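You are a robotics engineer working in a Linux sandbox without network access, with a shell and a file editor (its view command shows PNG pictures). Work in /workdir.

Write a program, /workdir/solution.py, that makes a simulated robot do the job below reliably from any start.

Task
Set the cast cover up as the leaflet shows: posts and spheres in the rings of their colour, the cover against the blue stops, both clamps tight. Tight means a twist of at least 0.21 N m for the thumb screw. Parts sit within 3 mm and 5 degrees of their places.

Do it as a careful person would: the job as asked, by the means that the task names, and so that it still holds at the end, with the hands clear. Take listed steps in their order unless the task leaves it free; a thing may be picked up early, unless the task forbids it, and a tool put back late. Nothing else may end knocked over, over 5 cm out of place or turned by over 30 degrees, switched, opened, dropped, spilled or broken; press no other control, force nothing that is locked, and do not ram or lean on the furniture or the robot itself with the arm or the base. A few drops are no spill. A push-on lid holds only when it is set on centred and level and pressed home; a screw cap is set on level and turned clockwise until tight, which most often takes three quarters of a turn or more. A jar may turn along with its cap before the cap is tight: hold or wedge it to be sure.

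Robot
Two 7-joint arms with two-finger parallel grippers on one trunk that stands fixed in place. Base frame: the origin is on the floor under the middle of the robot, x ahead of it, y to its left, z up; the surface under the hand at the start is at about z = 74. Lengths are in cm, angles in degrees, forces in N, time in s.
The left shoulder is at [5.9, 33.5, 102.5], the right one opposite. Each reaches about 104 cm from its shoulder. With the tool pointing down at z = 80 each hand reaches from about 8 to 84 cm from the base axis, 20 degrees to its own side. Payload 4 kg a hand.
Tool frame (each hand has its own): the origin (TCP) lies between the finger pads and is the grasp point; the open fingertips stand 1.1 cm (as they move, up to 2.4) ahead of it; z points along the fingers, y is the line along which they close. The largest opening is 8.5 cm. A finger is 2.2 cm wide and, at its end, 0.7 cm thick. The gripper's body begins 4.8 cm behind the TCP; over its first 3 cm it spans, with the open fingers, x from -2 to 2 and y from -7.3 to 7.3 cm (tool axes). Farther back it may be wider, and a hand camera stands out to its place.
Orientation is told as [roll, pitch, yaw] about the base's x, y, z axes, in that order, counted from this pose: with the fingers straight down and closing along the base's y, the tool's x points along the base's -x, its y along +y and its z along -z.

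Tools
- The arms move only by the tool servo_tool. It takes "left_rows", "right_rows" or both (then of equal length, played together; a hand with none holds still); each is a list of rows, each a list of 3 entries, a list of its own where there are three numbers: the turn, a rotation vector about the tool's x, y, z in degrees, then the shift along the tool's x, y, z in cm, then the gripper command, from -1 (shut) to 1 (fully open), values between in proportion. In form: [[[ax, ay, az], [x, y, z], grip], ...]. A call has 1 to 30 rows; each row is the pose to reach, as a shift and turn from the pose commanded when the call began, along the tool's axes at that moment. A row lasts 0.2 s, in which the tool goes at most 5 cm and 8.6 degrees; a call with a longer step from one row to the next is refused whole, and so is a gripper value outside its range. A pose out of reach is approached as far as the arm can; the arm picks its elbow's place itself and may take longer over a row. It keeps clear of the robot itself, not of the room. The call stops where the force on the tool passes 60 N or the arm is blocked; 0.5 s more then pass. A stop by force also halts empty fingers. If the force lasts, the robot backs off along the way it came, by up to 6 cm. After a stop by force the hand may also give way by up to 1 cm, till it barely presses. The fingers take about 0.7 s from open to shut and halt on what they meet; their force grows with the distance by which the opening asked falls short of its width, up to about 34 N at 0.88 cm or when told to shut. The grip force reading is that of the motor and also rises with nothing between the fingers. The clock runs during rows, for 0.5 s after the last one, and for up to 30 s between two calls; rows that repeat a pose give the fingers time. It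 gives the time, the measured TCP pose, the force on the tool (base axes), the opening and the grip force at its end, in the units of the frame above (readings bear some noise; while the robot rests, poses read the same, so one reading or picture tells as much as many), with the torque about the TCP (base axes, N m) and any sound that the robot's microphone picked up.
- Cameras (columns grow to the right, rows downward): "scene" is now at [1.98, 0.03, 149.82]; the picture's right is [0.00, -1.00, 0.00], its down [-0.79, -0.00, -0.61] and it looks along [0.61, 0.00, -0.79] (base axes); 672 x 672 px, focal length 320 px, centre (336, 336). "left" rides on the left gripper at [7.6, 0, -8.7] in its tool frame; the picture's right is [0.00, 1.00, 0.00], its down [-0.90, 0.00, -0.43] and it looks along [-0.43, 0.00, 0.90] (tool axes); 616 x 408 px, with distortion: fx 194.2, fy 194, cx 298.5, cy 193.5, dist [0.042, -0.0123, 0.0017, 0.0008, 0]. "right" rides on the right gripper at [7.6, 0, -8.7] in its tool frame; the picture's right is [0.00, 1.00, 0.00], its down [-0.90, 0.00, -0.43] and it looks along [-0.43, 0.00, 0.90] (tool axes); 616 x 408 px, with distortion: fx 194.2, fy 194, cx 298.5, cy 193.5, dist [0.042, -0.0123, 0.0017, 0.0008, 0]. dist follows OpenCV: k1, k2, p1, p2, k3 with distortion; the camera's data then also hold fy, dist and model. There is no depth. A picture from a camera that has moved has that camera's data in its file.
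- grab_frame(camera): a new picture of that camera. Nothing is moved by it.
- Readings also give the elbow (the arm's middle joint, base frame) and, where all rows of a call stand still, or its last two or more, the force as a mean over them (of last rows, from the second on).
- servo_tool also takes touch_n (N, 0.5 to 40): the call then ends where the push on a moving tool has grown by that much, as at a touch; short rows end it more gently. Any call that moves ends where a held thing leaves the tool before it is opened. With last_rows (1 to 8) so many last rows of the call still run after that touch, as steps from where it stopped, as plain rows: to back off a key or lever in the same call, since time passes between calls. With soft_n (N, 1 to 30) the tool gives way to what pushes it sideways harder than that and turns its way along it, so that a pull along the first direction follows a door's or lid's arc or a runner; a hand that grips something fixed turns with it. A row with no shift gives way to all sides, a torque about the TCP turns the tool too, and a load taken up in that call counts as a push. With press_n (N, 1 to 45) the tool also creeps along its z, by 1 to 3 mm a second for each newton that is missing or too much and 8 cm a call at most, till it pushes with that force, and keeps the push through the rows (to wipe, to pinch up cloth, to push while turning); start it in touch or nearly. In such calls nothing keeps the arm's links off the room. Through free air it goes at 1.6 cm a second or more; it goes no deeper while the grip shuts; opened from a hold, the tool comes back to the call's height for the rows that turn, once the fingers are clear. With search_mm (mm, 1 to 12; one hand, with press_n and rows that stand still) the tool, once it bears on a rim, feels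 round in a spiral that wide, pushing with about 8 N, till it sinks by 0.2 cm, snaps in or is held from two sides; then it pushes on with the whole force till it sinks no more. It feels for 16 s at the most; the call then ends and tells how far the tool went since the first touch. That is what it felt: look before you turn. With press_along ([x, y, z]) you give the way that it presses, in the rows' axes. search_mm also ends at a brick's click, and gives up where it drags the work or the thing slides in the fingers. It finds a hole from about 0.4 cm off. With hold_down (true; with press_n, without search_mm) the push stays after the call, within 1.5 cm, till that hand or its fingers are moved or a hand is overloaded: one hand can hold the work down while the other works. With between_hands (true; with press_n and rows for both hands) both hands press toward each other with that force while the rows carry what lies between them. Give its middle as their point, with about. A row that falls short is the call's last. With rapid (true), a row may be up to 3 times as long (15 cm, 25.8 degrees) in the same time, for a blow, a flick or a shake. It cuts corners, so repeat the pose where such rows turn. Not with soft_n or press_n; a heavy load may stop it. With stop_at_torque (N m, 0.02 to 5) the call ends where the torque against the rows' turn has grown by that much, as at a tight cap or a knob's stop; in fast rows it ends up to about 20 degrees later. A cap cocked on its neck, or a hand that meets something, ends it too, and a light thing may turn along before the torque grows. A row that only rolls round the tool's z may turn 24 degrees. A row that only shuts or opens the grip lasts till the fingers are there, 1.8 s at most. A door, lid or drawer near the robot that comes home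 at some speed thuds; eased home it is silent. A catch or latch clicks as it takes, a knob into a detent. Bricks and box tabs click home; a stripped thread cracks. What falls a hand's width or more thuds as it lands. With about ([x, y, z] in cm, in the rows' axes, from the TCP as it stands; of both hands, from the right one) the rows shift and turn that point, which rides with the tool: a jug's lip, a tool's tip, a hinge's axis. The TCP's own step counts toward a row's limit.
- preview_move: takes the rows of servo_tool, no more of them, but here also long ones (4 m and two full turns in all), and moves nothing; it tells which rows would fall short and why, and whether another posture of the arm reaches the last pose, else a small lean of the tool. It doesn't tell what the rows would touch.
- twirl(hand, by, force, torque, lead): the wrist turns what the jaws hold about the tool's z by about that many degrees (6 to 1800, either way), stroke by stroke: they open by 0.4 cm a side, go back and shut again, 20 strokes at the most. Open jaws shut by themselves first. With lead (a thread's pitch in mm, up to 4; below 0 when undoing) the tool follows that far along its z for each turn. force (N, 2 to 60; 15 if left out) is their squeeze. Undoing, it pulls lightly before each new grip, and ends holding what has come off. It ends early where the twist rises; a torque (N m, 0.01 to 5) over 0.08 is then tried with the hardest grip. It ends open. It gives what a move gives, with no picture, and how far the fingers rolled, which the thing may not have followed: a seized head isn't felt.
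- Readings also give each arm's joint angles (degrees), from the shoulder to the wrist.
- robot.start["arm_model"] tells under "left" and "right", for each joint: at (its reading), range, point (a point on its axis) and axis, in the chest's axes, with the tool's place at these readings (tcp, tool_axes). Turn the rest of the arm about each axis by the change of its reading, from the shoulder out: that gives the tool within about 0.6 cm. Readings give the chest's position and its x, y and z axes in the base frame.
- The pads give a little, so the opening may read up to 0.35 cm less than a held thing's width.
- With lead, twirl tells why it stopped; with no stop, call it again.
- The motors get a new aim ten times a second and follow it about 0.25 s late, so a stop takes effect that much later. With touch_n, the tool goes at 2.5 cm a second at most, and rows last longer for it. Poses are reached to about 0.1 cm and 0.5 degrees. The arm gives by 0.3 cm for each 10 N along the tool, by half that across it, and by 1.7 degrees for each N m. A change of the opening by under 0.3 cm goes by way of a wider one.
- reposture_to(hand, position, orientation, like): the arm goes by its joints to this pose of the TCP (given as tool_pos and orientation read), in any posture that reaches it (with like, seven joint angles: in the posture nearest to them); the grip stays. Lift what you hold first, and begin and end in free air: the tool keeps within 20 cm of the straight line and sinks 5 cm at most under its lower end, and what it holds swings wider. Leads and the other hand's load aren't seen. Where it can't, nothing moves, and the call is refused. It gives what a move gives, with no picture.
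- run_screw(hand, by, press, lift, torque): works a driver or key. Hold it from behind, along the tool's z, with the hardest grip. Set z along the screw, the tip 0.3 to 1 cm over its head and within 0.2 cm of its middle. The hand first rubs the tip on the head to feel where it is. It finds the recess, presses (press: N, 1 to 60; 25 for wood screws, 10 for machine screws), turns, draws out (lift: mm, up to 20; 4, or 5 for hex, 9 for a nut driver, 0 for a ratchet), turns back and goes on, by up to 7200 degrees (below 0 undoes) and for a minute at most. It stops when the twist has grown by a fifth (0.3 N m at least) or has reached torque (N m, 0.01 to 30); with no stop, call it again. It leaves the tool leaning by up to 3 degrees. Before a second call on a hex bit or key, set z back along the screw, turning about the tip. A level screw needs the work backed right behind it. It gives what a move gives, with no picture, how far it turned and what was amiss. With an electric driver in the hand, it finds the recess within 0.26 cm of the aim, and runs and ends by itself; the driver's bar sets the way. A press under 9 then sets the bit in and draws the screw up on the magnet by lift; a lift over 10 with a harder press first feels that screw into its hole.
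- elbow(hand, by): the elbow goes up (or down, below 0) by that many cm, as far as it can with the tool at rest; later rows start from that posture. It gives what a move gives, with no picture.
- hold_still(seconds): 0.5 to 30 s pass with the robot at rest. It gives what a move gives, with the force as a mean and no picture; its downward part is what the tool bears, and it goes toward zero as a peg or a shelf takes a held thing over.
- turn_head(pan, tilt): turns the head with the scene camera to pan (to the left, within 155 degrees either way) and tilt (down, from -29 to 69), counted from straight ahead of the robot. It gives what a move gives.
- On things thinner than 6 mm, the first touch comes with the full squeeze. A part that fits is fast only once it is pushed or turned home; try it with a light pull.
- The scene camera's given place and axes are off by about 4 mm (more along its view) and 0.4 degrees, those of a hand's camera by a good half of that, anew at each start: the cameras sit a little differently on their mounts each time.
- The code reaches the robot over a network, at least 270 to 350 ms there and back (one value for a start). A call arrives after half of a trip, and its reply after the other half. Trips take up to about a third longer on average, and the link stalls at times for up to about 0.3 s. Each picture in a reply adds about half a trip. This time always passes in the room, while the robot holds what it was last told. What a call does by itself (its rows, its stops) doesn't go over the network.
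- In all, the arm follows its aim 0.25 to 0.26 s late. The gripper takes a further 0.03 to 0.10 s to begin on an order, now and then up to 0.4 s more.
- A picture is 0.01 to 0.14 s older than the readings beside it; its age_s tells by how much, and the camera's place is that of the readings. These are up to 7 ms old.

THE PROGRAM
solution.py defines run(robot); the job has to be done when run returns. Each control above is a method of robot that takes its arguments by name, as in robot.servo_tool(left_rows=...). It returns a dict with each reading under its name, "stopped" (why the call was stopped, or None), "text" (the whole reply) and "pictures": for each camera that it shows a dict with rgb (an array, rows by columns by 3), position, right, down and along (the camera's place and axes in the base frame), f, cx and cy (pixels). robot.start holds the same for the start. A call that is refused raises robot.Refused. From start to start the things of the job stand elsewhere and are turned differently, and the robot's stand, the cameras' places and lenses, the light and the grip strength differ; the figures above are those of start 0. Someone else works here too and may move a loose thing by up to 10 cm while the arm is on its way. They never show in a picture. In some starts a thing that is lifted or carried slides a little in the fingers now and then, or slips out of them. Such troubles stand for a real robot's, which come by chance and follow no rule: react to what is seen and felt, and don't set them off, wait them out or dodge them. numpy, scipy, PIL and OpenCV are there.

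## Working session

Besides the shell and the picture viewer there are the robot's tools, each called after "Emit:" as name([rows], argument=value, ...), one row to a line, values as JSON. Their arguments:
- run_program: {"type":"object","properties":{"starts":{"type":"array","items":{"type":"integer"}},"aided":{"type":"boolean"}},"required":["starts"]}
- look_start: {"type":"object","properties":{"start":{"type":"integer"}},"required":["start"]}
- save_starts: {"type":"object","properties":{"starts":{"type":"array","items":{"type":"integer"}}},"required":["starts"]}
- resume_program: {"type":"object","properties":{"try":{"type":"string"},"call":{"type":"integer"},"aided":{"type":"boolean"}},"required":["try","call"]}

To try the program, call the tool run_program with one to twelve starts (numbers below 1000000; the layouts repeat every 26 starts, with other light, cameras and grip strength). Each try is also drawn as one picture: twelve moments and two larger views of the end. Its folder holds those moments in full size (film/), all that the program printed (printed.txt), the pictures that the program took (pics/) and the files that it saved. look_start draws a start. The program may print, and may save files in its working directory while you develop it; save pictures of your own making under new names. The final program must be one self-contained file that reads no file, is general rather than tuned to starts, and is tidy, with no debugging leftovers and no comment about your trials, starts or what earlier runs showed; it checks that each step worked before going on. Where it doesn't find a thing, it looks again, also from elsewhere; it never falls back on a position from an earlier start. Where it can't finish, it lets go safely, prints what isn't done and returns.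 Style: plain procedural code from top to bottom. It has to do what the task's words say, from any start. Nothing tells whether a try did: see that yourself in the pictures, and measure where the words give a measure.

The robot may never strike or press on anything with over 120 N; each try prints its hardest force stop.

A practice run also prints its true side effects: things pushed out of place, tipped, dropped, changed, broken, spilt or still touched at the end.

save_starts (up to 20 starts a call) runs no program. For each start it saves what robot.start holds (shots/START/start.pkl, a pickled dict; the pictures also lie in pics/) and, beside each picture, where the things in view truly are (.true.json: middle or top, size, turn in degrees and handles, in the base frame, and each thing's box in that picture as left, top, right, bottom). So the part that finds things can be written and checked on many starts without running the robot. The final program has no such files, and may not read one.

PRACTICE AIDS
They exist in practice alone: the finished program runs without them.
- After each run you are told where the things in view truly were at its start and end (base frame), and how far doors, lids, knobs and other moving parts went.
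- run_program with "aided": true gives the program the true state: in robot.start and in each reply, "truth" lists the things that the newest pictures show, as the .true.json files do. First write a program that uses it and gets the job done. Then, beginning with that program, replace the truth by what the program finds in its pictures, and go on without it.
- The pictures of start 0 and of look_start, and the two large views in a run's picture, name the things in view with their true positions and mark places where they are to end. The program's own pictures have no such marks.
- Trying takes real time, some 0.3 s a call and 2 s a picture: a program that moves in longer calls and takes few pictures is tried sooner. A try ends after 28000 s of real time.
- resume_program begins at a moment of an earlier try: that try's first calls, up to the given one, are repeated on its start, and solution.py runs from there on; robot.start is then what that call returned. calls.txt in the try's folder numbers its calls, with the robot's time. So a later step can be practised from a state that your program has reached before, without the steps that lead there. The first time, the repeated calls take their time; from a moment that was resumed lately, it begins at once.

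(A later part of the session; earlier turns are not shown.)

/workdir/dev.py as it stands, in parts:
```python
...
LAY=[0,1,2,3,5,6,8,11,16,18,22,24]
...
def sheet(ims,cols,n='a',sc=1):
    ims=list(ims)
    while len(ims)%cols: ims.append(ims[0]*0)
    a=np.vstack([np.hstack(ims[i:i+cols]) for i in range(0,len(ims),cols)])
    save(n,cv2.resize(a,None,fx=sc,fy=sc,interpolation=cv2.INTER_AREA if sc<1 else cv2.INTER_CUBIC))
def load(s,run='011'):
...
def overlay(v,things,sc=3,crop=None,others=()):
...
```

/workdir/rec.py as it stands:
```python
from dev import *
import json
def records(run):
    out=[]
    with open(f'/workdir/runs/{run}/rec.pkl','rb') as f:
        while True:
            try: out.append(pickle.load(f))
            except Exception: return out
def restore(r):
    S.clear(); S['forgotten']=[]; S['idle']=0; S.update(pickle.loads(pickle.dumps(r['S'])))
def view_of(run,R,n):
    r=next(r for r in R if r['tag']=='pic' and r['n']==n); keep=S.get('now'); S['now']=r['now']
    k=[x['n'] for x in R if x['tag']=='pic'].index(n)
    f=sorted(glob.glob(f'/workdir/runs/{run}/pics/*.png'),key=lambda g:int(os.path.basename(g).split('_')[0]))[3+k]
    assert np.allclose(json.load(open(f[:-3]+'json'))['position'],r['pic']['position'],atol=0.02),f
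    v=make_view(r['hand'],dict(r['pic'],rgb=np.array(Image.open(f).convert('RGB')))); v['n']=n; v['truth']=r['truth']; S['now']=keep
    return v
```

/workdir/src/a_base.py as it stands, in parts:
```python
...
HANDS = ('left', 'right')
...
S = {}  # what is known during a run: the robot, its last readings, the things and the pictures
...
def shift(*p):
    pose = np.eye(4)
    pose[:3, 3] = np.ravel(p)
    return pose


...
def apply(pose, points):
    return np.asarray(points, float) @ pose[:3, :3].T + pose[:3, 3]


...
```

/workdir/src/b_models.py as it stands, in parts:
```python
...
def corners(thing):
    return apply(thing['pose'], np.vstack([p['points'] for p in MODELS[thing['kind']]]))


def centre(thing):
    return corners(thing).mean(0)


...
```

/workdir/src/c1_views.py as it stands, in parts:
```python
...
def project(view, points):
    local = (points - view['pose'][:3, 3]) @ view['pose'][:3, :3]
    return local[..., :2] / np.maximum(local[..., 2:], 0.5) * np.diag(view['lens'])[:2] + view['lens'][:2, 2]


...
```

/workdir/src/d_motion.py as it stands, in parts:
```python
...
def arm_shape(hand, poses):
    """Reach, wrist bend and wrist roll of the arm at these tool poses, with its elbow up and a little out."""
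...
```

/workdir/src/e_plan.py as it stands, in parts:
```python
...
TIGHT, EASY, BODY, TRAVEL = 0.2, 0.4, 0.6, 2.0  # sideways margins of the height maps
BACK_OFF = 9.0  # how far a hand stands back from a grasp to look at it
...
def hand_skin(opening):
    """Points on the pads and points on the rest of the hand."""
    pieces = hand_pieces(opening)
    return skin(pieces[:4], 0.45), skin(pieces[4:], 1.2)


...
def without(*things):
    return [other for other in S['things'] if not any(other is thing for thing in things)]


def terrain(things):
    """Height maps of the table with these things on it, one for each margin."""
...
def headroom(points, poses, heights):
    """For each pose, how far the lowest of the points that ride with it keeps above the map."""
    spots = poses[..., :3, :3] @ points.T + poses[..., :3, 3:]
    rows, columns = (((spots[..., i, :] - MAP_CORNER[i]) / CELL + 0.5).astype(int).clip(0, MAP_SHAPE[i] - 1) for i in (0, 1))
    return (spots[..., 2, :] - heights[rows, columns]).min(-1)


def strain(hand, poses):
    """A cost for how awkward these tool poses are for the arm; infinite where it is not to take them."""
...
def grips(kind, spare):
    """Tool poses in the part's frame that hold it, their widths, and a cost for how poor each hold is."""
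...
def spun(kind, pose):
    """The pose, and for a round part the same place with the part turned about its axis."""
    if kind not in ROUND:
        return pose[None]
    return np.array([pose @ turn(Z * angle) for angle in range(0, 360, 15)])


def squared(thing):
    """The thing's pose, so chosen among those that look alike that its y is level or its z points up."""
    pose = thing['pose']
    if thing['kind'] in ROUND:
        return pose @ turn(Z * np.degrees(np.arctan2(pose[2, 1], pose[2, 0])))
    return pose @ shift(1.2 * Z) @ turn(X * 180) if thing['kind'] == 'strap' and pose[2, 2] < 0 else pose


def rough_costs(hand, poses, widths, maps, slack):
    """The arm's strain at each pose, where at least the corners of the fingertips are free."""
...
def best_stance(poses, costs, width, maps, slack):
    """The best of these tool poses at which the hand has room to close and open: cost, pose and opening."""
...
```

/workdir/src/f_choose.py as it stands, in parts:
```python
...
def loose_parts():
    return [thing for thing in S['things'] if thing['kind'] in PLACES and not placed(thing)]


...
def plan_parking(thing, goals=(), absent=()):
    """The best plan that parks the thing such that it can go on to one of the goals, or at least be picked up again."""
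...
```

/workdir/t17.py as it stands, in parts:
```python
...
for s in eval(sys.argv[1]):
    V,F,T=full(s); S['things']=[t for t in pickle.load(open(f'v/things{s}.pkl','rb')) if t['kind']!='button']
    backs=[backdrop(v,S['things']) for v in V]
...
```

View /workdir/v/a.png

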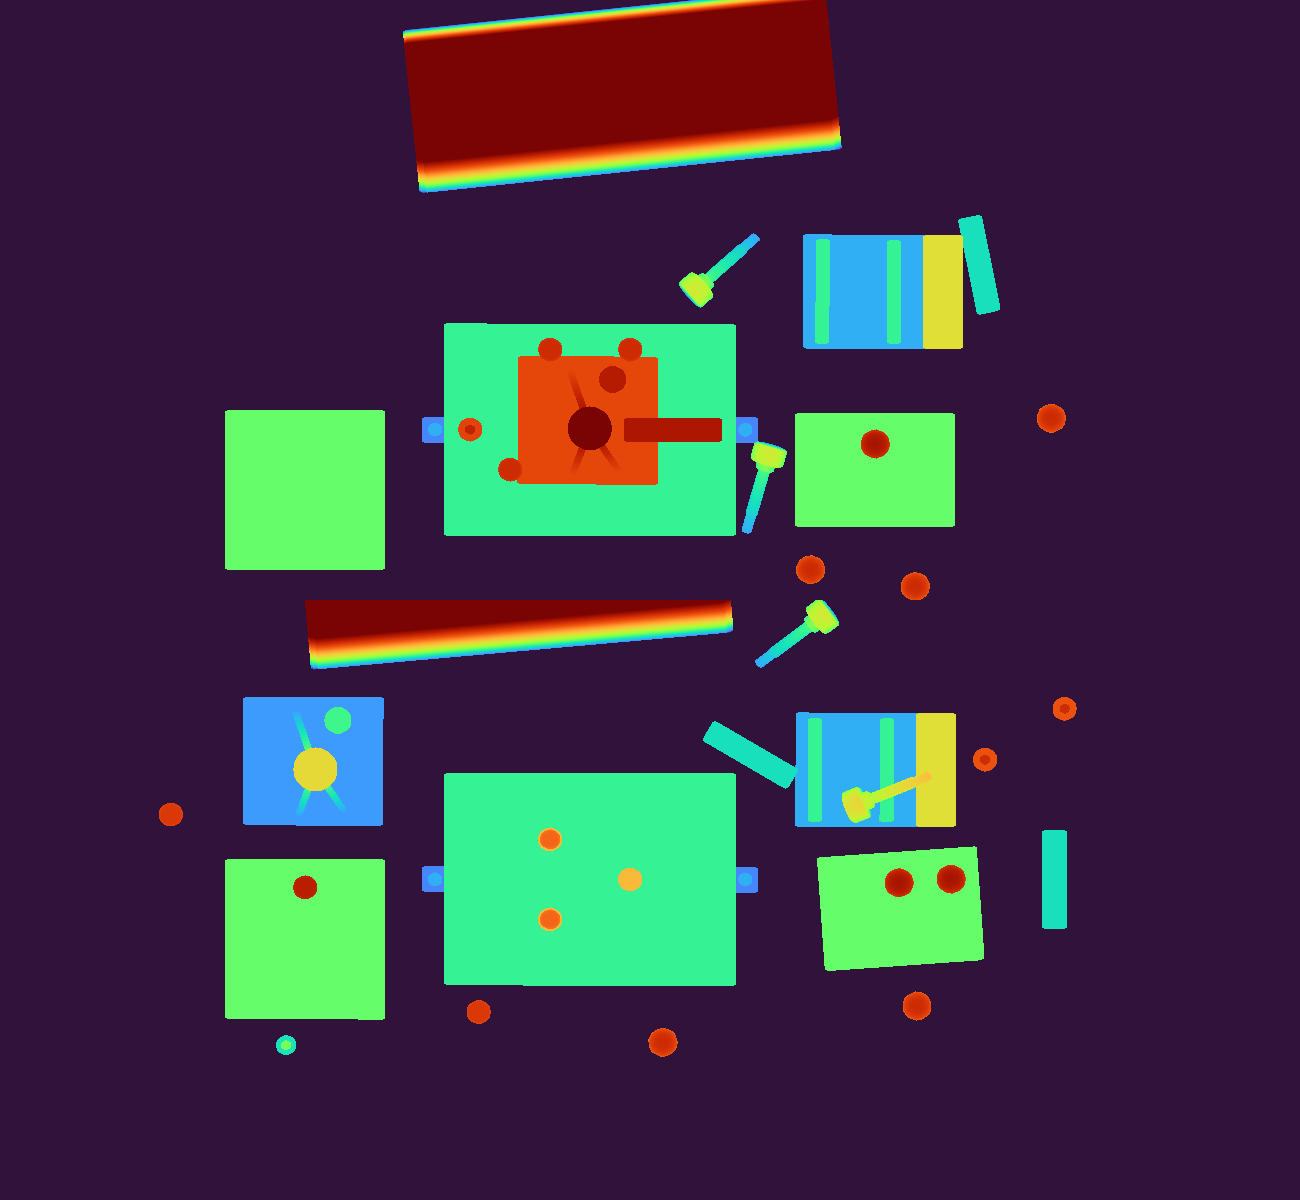

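```bash
cd /workdir; export OMP_NUM_THREADS=1; cat > t18.py <<'EOF'
from rec import *
def lean(p): return np.degrees(np.arccos(-p[2,2]))*np.sign(p[2,0]+1e-9)
for run,n in (('013_start1',402),('013_start8',259)):
    R=records(run); r=[r for r in R if r['tag']=='plan' and r['n']>=n][0]; restore(r); kind=r['kind']
    t=[t for t in loose_parts() if t['kind']==kind][0]; maps=terrain(without(t)); print(run,S['failures'].__len__())
    for hand in HANDS:
      for spare in 0,1:
        holds,widths,hc=grips(kind,spare); picks=spun(kind,squared(t))@holds[:,None]
        st=strain(hand,picks); pc=rough_costs(hand,picks,widths[:,None],maps,0)
        us=np.flatnonzero(np.isfinite(pc).any(1)); ok=[]
        for i in us[::max(1,len(us)//400)]:
            c,p,o=best_stance(picks[i],pc[i],widths[i],maps,0)
            if p is not None: ok.append((c+hc[i],c,lean(p),o-widths[i],holds[i][:3,3],np.round(arm_shape(hand,p))))
        print(hand,spare,len(holds),np.isfinite(st).any(1).sum(),len(us),len(ok))
        for o in sorted(ok,key=lambda o:o[0])[:4]: print('    ',o)
    t0=time.time(); p=plan_parking(t); print('plain parking',p['cost'],time.time()-t0)
    if p['cost']<np.inf: print(p['hand'],p['goal']['hole'],p['goal']['pose'][:3,3]-S['plate'][:3,3],lean(p['pick']),lean(p['put']))
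EOF
python t18.py
```

```text
013_start1 0
left 0 4284 0 0 0
left 1 2936 0 0 0
right 0 4284 384 0 0
right 1 2936 290 28 0
plain parking inf 1.6133668422698975
013_start8 0
left 0 2894 534 98 61
     (np.float64(1.0496314717122055), np.float64(0.25000000000000033), np.float64(-30.000000000000018), np.float64(1.8000000000000003), array([ 0.45,  0.  , -1.62]), array([ 56.,  77., -19.]))
     (np.float64(1.3760643487731392), np.float64(0.25000000000000033), np.float64(-30.000000000000018), np.float64(1.8000000000000003), array([ 0.7 ,  0.  , -1.62]), array([ 56.,  77., -19.]))
     (np.float64(1.484836898043333), np.float64(0.25000000000000033), np.float64(-30.000000000000018), np.float64(1.8000000000000003), array([ 0.2 ,  0.  , -1.62]), array([ 55.,  76., -19.]))
     (np.float64(1.5660161234227954), np.float64(0.25000000000000033), np.float64(-30.000000000000018), np.float64(1.8000000000000003), array([ 0.45,  0.  , -1.77]), array([ 56.,  77., -19.]))
left 1 111 0 0 0
right 0 2894 534 98 76
     (np.float64(1.775679403456328), np.float64(1.0027122874346384), np.float64(-40.00000000000003), np.float64(1.8000000000000003), array([ 0.79,  0.  , -1.53]), array([ 66.,  55., -86.]))
     (np.float64(1.781734080726783), np.float64(1.0087669647050923), np.float64(40.000000000000014), np.float64(1.8000000000000003), array([-0.79,  0.  , -1.53]), array([66., 55., 94.]))
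     (np.float64(1.7866572912380638), np.float64(0.46960810470899356), np.float64(-40.00000000000003), np.float64(1.8000000000000003), array([ 1.04,  0.  , -1.53]), array([ 62.,  42., -90.]))
     (np.float64(1.7867112422512466), np.float64(0.46966205572217534), np.float64(40.000000000000014), np.float64(1.8000000000000003), array([-1.04,  0.  , -1.53]), array([62., 42., 90.]))
right 1 111 0 0 0
plain parking 7.16691504826083 2.300516366958618
left False [-10.5   43.76  -0.8 ] -30.000000000000043 59.99999999999997
```

```bash
cd /workdir; export OMP_NUM_THREADS=1; cat > t18.py <<'EOF'
from rec import *
def lean(p): return np.degrees(np.arccos(-p[2,2]))*np.sign(p[2,0]+1e-9)
for run,n in (('013_start1',402),):
    R=records(run); r=[r for r in R if r['tag']=='plan' and r['n']>=n][0]; restore(r); kind=r['kind']
    t=[t for t in loose_parts() if t['kind']==kind][0]; maps=terrain(without(t)); hand='right'; spare=1
    holds,widths,hc=grips(kind,spare); picks=spun(kind,squared(t))@holds[:,None]
    pc=rough_costs(hand,picks,widths[:,None],maps,0)
    for i in np.flatnonzero(np.isfinite(pc).any(1)):
        p=picks[i,0]; way=np.array([p @ shift(-back * Z) for back in (0, 1.5, 4, BACK_OFF)]); pads,body=hand_skin(2.5)
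        print(holds[i][:3,3],'%.0f'%lean(p),'%.1f %.1f'%(hc[i],pc[i,0]),headroom(hand_skin(2.0)[0],p,maps[TIGHT]).round(2),headroom(pads,way,maps[TIGHT]),headroom(body,way,maps[BODY]))
EOF
python t18.py
```

```text
[0.01 0.   2.84] 20 4.7 0.9 -2.77 [-2.75 -1.73  0.62  5.31] [0.33 1.74 4.08 8.78]
[0.01 0.   2.99] 20 5.4 0.9 -2.62 [-2.6  -1.58  0.77  5.46] [0.48 1.89 4.23 8.93]
[6.39 0.   2.84] -20 4.9 0.5 -2.46 [-2.44 -1.03  0.62  5.31] [0.33 1.74 4.08 8.78]
[6.39 0.   2.99] -20 5.6 0.5 -2.31 [-2.29 -0.88  0.77  5.46] [0.48 1.89 4.23 8.93]
[6.79 0.   2.8 ] -10 4.3 0.0 -2.39 [-2.37 -0.89  1.57  5.76] [0.58 2.06 4.52 9.45]
[6.79 0.   2.95] -10 4.9 0.0 -2.24 [-2.22 -0.74  1.72  5.91] [0.73 2.21 4.67 9.6 ]
[6.79 0.   3.1 ] -10 5.6 0.0 -2.09 [-2.07 -0.59  1.87  6.06] [0.88 2.36 4.82 9.75]
[7.2  0.   2.53] 0 3.4 0.0 -2.49 [-2.46 -0.96  1.54  6.54] [0.59 2.09 4.59 9.59]
[7.2  0.   2.68] 0 3.8 0.0 -2.34 [-2.31 -0.81  1.69  6.69] [0.74 2.24 4.74 9.74]
[7.2  0.   2.83] 0 4.3 0.0 -2.19 [-2.16 -0.66  1.84  6.84] [0.89 2.39 4.89 9.89]
[7.2  0.   2.98] 0 4.8 0.0 -2.04 [-2.01 -0.51  1.99  6.99] [ 1.04  2.54  5.04 10.04]
[7.2  0.   3.13] 0 5.6 0.0 -1.89 [-1.86 -0.36  2.14  7.14] [ 1.19  2.69  5.19 10.19]
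[7.61 0.   2.8 ] 10 4.3 0.1 -2.09 [-2.29 -0.81  1.72  6.8 ] [0.58 2.06 4.52 9.45]
[7.61 0.   2.95] 10 4.9 0.1 -1.94 [-2.14 -0.66  1.87  6.95] [0.73 2.21 4.67 9.6 ]
[7.61 0.   3.1 ] 10 5.6 0.1 -1.79 [-1.99 -0.51  2.02  7.1 ] [0.88 2.36 4.82 9.75]
[7.39 0.   2.84] -20 5.0 0.3 -2.46 [-2.44 -1.03  1.32  5.31] [0.33 1.74 4.08 8.78]
[7.39 0.   2.99] -20 5.7 0.3 -2.31 [-2.29 -0.88  1.47  5.46] [0.48 1.89 4.23 8.93]
[7.79 0.   2.8 ] -10 4.4 0.0 -2.39 [-2.37 -0.89  1.57  6.5 ] [0.58 2.06 4.52 9.45]
[7.79 0.   2.95] -10 5.0 0.0 -2.24 [-2.22 -0.74  1.72  6.65] [0.73 2.21 4.67 9.6 ]
[7.79 0.   3.1 ] -10 5.7 0.0 -2.09 [-2.07 -0.59  1.87  6.8 ] [0.88 2.36 4.82 9.75]
[8.2  0.   2.53] 0 3.5 0.0 0.16 [-2.46 -0.96  1.54  6.54] [0.59 2.09 4.59 9.59]
[8.2  0.   2.68] 0 3.9 0.0 0.31 [-2.31 -0.81  1.69  6.69] [0.74 2.24 4.74 9.74]
[8.2  0.   2.83] 0 4.4 0.0 0.46 [-2.16 -0.66  1.84  6.84] [0.89 2.39 4.89 9.89]
[8.2  0.   2.98] 0 4.9 0.0 0.61 [-2.01 -0.51  1.99  6.99] [ 1.04  2.54  5.04 10.04]
[8.2  0.   3.13] 0 5.7 0.0 0.76 [-1.86 -0.36  2.14  7.14] [ 1.19  2.69  5.19 10.19]
[8.61 0.   2.8 ] 10 4.4 0.2 0.27 [-2.14 -0.58  1.95  9.16] [0.58 2.06 4.52 9.45]
[8.61 0.   2.95] 10 5.0 0.2 0.42 [-1.99 -0.43  2.1   9.31] [0.73 2.21 4.67 9.6 ]
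[8.61 0.   3.1 ] 10 5.7 0.2 0.57 [-1.84 -0.28  2.25  9.46] [0.88 2.36 4.82 9.75]
```

```bash
cd /workdir; export OMP_NUM_THREADS=1; grep -n 'strap' runs/013_start0/log.txt | grep -v '     \. ' | cut -c1-200 | head -50; cat runs/013_start0/printed.txt | head -60; python - <<'EOF'
import json,glob
for f in sorted(glob.glob('/workdir/shots/*/pics/*scene*.true.json'))[:3]:
    print(f,[t for t in json.load(open(f)) if 'strap' in t['name']] if isinstance(json.load(open(f)),list) else str(json.load(open(f)))[:1500])
EOF
```

```text
28: 31   40.3   found strap rest [ 11.   -28.53  -1.6 ] t0 m0.94 s0.53
30: 31   40.3   found strap [-3.19  6.26  0.01] t0 m0.72 s0.64
31: 31   40.3   found strap [ 2.62 -7.02  0.01] t0 m0.70 s0.56
50: 31   40.3 PLAN strap [-3.19  6.26  0.01] t0 left to [-2.78 43.54 -1.59]  cost 3.9 lean -10 -10 gap 0.90 0.3s
57: 38   96.8   revise strap [-3.19  6.26  0.01] t0 kept  ERR [-0.06 -0.01  0.06] true tilt 0 0.3s
74: 53  124.8   revise strap [-2.78 43.54 -1.59] t0 kept  ERR [0.   0.   0.06] true tilt 0 0.1s
75: 53  124.8 PLAN strap [ 2.62 -7.02  0.01] t0 left to [13.72 47.04 -1.59]  cost 3.1 lean 0 0 gap 0.90 0.1s
78: 57  132.7   revise strap [ 2.62 -7.02  0.01] t0 kept   0.3s
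120: 99  200.3   found strap [-0.34 -9.54  0.01] t0 m0.63 s0.51
123: 99  200.3 PLAN strap [-0.34 -9.54  0.01] t0 left to [13.72 47.04 -1.59]  cost 3.0 lean 0 0 gap 0.90 0.2s
126:103  233.2   revise strap [-0.34 -9.54  0.01] t0 kept   0.3s
142:117  258.5   revise strap [13.66 47.16 -1.59] t0 moved [-0.06  0.11  0.  ]   0.2s
147:121  266.5   revise strap [-2.78 43.54 -1.59] t0 kept  ERR [0.   0.   0.06] true tilt 0 0.3s
148:121  266.5   revise strap [13.66 47.16 -1.59] t0 kept   0.3s
365:332  691.5   revise strap [13.78 47.11 -1.59] t0 moved [ 0.11 -0.06  0.  ]   10.6s
740:699 1400.8 PLAN strap [-2.78 43.54 -1.59] t0 left to [ 0.  12.   4.4]  cost 2.2 lean 0 0 gap 0.90 0.1s
743:703 1408.3   revise strap [-2.78 43.54 -1.59] t0 kept  ERR [0.   0.   0.06] true tilt 0 0.2s
763:723 1443.0   revise strap [ 0.  12.   4.4] t0 kept placed ERR [-0.02 -0.04  0.05] true tilt 0 0.3s
764:723 1443.0 PLAN strap [13.78 47.11 -1.59] t0 left to [ -0.  -12.    4.4]  cost 1.2 lean 0 0 gap 0.90 0.1s
767:727 1449.9   revise strap [13.78 47.11 -1.59] t0 kept  ERR [-0.05 -0.06  0.06] true tilt 180 0.2s
787:747 1487.0   revise strap [ -0.  -12.    4.4] t0 kept placed ERR [-0.12 -0.04  0.05] true tilt 180 0.3s
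1085:1038 2371.5   final strap [ 0.  12.   4.4] t0 True 
1086:1038 2371.5   final strap [ -0.  -12.    4.4] t0 True 
Done.
/workdir/shots/0/pics/000_scene.true.json {'time_s': 0.0, 'things': [{'name': 'standoff', 'centre': [54.0, 39.7, 75.9], 'size': [2.0, 2.0, 3.8], 'yaw': -21.0, 'tilt': 0, 'foot_top_z': [74.0, 77.8], 'box': [193, 347, 203, 358]}, {'name': 'rest button', 'centre': [54.7, 27.7, 75.0], 'size': [1.6, 1.6, 2.1], 'yaw': 126.0, 'tilt': 0, 'foot_top_z': [74.0, 76.1]}, {'name': 'standoff', 'centre': [38.7, -13.0, 75.9], 'size': [2.0, 2.0, 3.8], 'yaw': -129.0, 'tilt': 0, 'foot_top_z': [74.0, 77.8], 'box': [386, 396, 396, 408]}, {'name': 'rest button', 'centre': [33.2, 17.0, 75.0], 'size': [1.6, 1.6, 2.1], 'yaw': 31.0, 'tilt': 180, 'foot_top_z': [74.0, 76.1], 'box': [266, 422, 273, 429]}, {'name': 'standoff', 'centre': [37.0, 13.0, 75.9], 'size': [2.0, 2.0, 3.8], 'yaw': 115.0, 'tilt': 180, 'foot_top_z': [74.0, 77.8], 'box': [283, 404, 292, 416]}, {'name': 'rest button', 'centre': [67.2, -1.7, 74.8], 'size': [1.6, 1.6, 2.1], 'yaw': -90.0, 'tilt': 90, 'foot_top_z': [73.8, 75.7]}, {'name': 'stop post', 'centre': [65.8, 35.3, 77.1], 'size': [2.0, 2.0, 6.3], 'yaw': 79.0, 'tilt': 0, 'foot_top_z': [74.0, 80.3], 'box': [216, 310, 227, 327]}, {'name': 'stop post', 'centre': [51.2, 24.5, 77.8], 'size': [2.0, 2.0, 6.3], 'yaw': -90.0, 'tilt': 0, 'foot_top_z': [74.7, 81.0], 'box': [243, 349, 254, 364]}, {'name': 'stop post', 'centre': [54.8, 21.9, 77.1], 'size': [2.0, 2.0, 6.3], 'yaw': -65.0, 'tilt': 0, 'foot_top_z': [74.0, 80.3], 'box': [255, 339, 266, 354]}, {'name': 'datum sphere', 'centre': [37.5, -21.5, 77.3], 'size': [2.5, 2.5, 6.6], 'y
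/workdir/shots/1/pics/000_scene.true.json {'time_s': 0.0, 'things': [{'name': 'standoff', 'centre': [30.5, 15.7, 75.9], 'size': [2.0, 2.0, 3.8], 'yaw': 8.0, 'tilt': 0, 'foot_top_z': [74.0, 77.8], 'box': [273, 361, 282, 371]}, {'name': 'rest button', 'centre': [48.2, 45.7, 75.0], 'size': [1.6, 1.6, 2.1], 'yaw': 82.0, 'tilt': 0, 'foot_top_z': [74.0, 76.1], 'box': [182, 311, 188, 317]}, {'name': 'standoff', 'centre': [30.4, 31.7, 75.9], 'size': [2.0, 2.0, 3.8], 'yaw': -121.0, 'tilt': 0, 'foot_top_z': [74.0, 77.8], 'box': [213, 362, 224, 372]}, {'name': 'rest button', 'centre': [38.1, 24.7, 75.0], 'size': [1.6, 1.6, 2.1], 'yaw': -1.0, 'tilt': 0, 'foot_top_z': [74.0, 76.1], 'box': [247, 340, 253, 346]}, {'name': 'standoff', 'centre': [33.0, 1.6, 75.9], 'size': [2.0, 2.0, 3.8], 'yaw': -130.0, 'tilt': 0, 'foot_top_z': [74.0, 77.8], 'box': [326, 352, 334, 362]}, {'name': 'rest button', 'centre': [55.0, 26.1, 74.8], 'size': [1.6, 1.6, 2.1], 'yaw': 16.0, 'tilt': 90, 'foot_top_z': [73.7, 75.9]}, {'name': 'stop post', 'centre': [57.2, 35.9, 75.0], 'size': [2.0, 2.0, 6.3], 'yaw': 64.0, 'tilt': 90, 'foot_top_z': [73.8, 76.2], 'box': [216, 282, 231, 299]}, {'name': 'stop post', 'centre': [51.8, 33.1, 75.0], 'size': [2.0, 2.0, 6.3], 'yaw': -114.0, 'tilt': 90, 'foot_top_z': [73.7, 76.3], 'box': [222, 295, 237, 311]}, {'name': 'stop post', 'centre': [62.3, 21.2, 77.1], 'size': [2.0, 2.0, 6.3], 'yaw': 69.0, 'tilt': 0, 'foot_top_z': [74.0, 80.3], 'box': [264, 265, 274, 281]}, {'name': 'datum sphere', 'centre': [33.0, -16.1, 77.3], 'size
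/workdir/shots/10/pics/000_scene.true.json {'time_s': 0.0, 'things': [{'name': 'standoff', 'centre': [41.2, 10.9, 75.9], 'size': [2.0, 2.0, 3.8], 'yaw': -59.0, 'tilt': 0, 'foot_top_z': [74.0, 77.8], 'box': [273, 366, 280, 375]}, {'name': 'rest button', 'centre': [47.4, 33.7, 75.0], 'size': [1.6, 1.6, 2.1], 'yaw': -44.0, 'tilt': 0, 'foot_top_z': [74.0, 76.1]}, {'name': 'standoff', 'centre': [68.1, 32.8, 75.9], 'size': [2.0, 2.0, 3.8], 'yaw': 40.0, 'tilt': 0, 'foot_top_z': [74.0, 77.8], 'box': [210, 312, 218, 321]}, {'name': 'rest button', 'centre': [44.6, 4.9, 75.0], 'size': [1.6, 1.6, 2.1], 'yaw': -49.0, 'tilt': 0, 'foot_top_z': [74.0, 76.1]}, {'name': 'standoff', 'centre': [45.0, -11.5, 75.9], 'size': [2.0, 2.0, 3.8], 'yaw': 146.0, 'tilt': 0, 'foot_top_z': [74.0, 77.8], 'box': [340, 346, 346, 355]}, {'name': 'rest button', 'centre': [37.8, 17.2, 75.0], 'size': [1.6, 1.6, 2.1], 'yaw': -174.0, 'tilt': 0, 'foot_top_z': [74.0, 76.1]}, {'name': 'stop post', 'centre': [53.5, 30.1, 77.1], 'size': [2.0, 2.0, 6.3], 'yaw': -62.0, 'tilt': 0, 'foot_top_z': [74.0, 80.3], 'box': [211, 340, 223, 353]}, {'name': 'stop post', 'centre': [57.9, 30.9, 75.0], 'size': [2.0, 2.0, 6.3], 'yaw': 175.0, 'tilt': 90, 'foot_top_z': [73.8, 76.2], 'box': [209, 337, 228, 344]}, {'name': 'stop post', 'centre': [62.3, 10.9, 75.0], 'size': [2.0, 2.0, 6.3], 'yaw': -167.0, 'tilt': 90, 'foot_top_z': [73.8, 76.2], 'box': [266, 318, 284, 327]}, {'name': 'datum sphere', 'centre': [50.7, -38.1, 78.0], 'size': [2.5, 2.5, 6.6], 'yaw': -90.0, 'tilt': 0, 'foot_to
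```

```bash
cd /workdir; export OMP_NUM_THREADS=1; cat > t18.py <<'EOF'
from rec import *
import collections
for s in range(26):
    T={}
    for f in glob.glob(f'/workdir/shots/{s}/pics/*.true.json'):
        for t in json.load(open(f))['things']:
            if 'strap' in t['name']: T[tuple(t['centre'])]=(t['tilt'],t['size'])
    print(s,T)
run='013_start0'; R=records(run); ims=[]
for n in (703,723,727,747):
    r=next(r for r in R if r['tag']=='revise' and r['n']==n); restore(r); t=S['things'][r['ids'][0]]
    for k in r['views']:
        v=view_of(run,R,k); uv=project(v,corners(t)); m=(uv.min(0)+uv.max(0))/2; h=(uv.max(0)-uv.min(0)).max()/2*1.15
        ims.append(cv2.resize(overlay(v,[],200/h,(m[0]-h,m[1]-h,m[0]+h,m[1]+h)),(400,400)))
sheet(ims,4)
EOF
python t18.py
```

```text
0 {(52.4, 1.2, 76.2): (0, [9.4, 2.0, 1.2])}
1 {(63.6, -33.0, 74.6): (0, [9.4, 2.0, 1.2])}
2 {(67.6, -23.2, 75.6): (87, [9.4, 2.0, 1.2])}
3 {(59.2, -17.0, 76.2): (0, [9.4, 2.0, 1.2])}
4 {(46.5, -19.4, 76.2): (0, [9.4, 2.0, 1.2])}
5 {(26.3, 1.6, 74.6): (0, [9.4, 2.0, 1.2])}
6 {(74.1, 4.0, 74.6): (0, [9.4, 2.0, 1.2])}
7 {(40.6, -16.7, 76.2): (0, [9.4, 2.0, 1.2])}
8 {(74.5, -10.0, 74.6): (0, [9.4, 2.0, 1.2])}
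9 {(59.7, 1.4, 74.6): (0, [9.4, 2.0, 1.2])}
10 {(60.6, -15.4, 76.2): (0, [9.4, 2.0, 1.2])}
11 {(47.2, -21.5, 76.2): (0, [9.4, 2.0, 1.2])}
12 {(32.4, -31.7, 74.6): (0, [9.4, 2.0, 1.2])}
13 {(54.0, -4.3, 76.2): (0, [9.4, 2.0, 1.2])}
14 {(44.0, 2.7, 76.2): (0, [9.4, 2.0, 1.2])}
15 {(55.0, 2.1, 76.2): (0, [9.4, 2.0, 1.2])}
16 {(50.3, 1.4, 76.2): (0, [9.4, 2.0, 1.2])}
17 {(39.4, -15.4, 76.2): (0, [9.4, 2.0, 1.2])}
18 {(49.2, 2.1, 76.2): (0, [9.4, 2.0, 1.2])}
19 {(31.0, -34.7, 74.6): (0, [9.4, 2.0, 1.2])}
20 {(35.2, -9.3, 74.6): (0, [9.4, 2.0, 1.2])}
21 {(56.1, -8.0, 75.6): (14, [9.4, 2.0, 1.2])}
22 {(56.7, -7.9, 76.2): (0, [9.4, 2.0, 1.2])}
23 {(55.5, -23.9, 75.6): (12, [9.4, 2.0, 1.2])}
24 {(44.6, -19.0, 74.6): (0, [9.4, 2.0, 1.2])}
25 {(48.1, -11.8, 74.6): (0, [9.4, 2.0, 1.2])}
```

View /workdir/v/a.png

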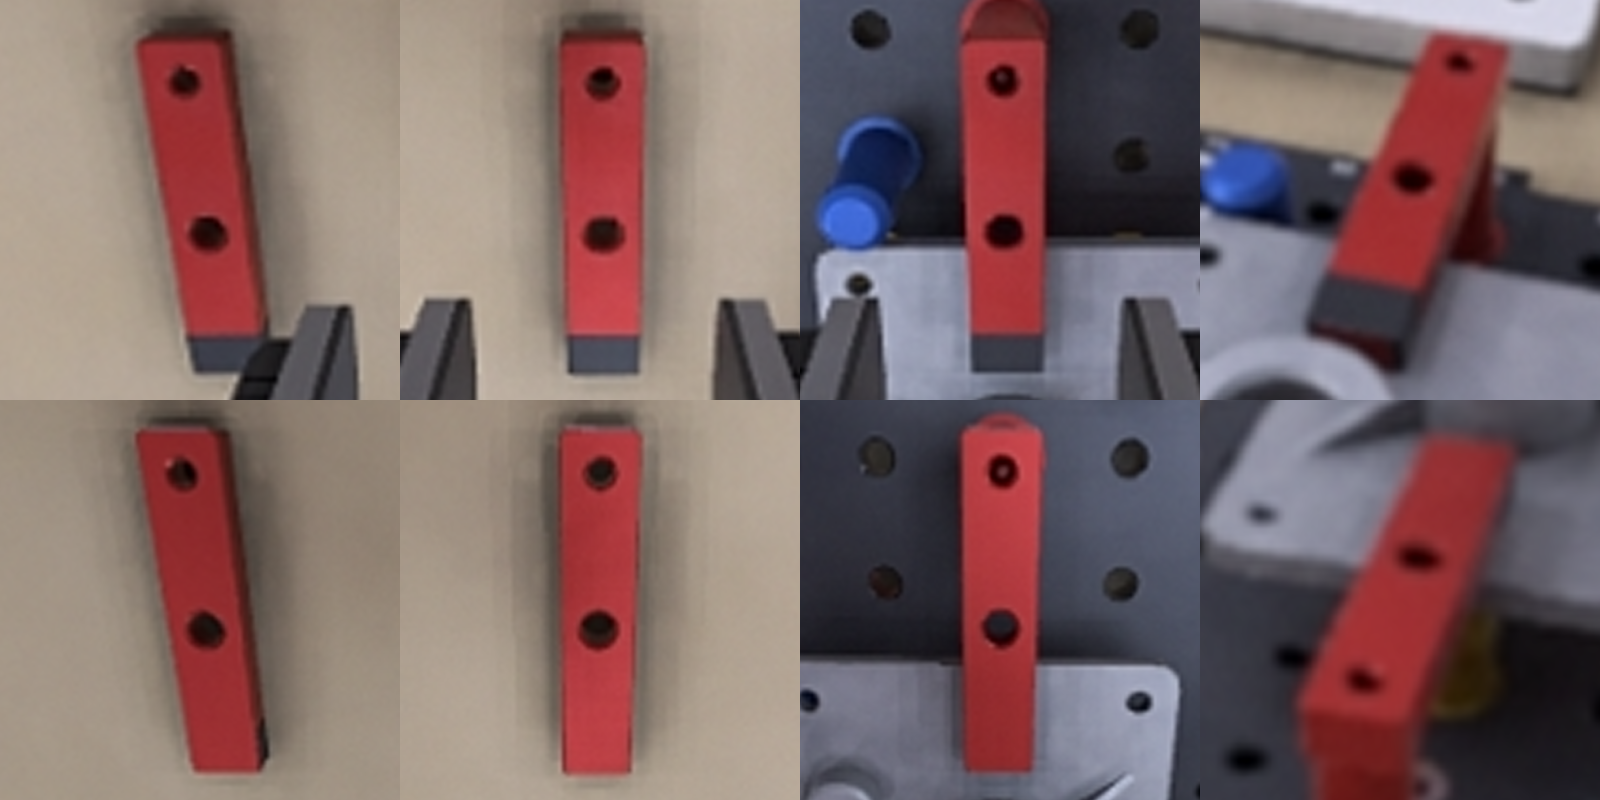

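```bash
cd /workdir; export OMP_NUM_THREADS=1; cat > t18.py <<'EOF'
from rec import *
ims=[]
for s in LAY:
    V,F,T=load(s); th=pickle.load(open(f'v/things{s}.pkl','rb'))
    for t in th:
        if t['kind']=='strap':
            c=centre(t); ok=[v for v in V if (project(v,corners(t))>0).all() and (project(v,corners(t))<(616,330)).all()]
            v=min(ok,key=lambda v:norm(v['pose'][:3,3]-c)); uv=project(v,corners(t)); m=(uv.min(0)+uv.max(0))/2; h=(uv.max(0)-uv.min(0)).max()/2*1.15
            im=cv2.resize(overlay(v,[],100/h,(m[0]-h,m[1]-h,m[0]+h,m[1]+h)),(200,200)); cv2.putText(im,str(s),(3,15),0,0.5,(0,0,0)); ims.append(im)
V,F,T=load(2); th=pickle.load(open(f'v/things2.pkl','rb')); t=max((t for t in th if t['kind']=='strap'),key=lambda t:abs(t['pose'][2,1]))
for v in sorted(V,key=lambda v:norm(v['pose'][:3,3]-centre(t)))[:8]:
    m=project(v,apply(t['pose'],(7,0,0.6))); h=20; ims.append(cv2.resize(overlay(v,[],100/h,(m[0]-h,m[1]-h,m[0]+h,m[1]+h)),(200,200)))
sheet(ims,8)
EOF
python t18.py
```

```text
(no output)
```

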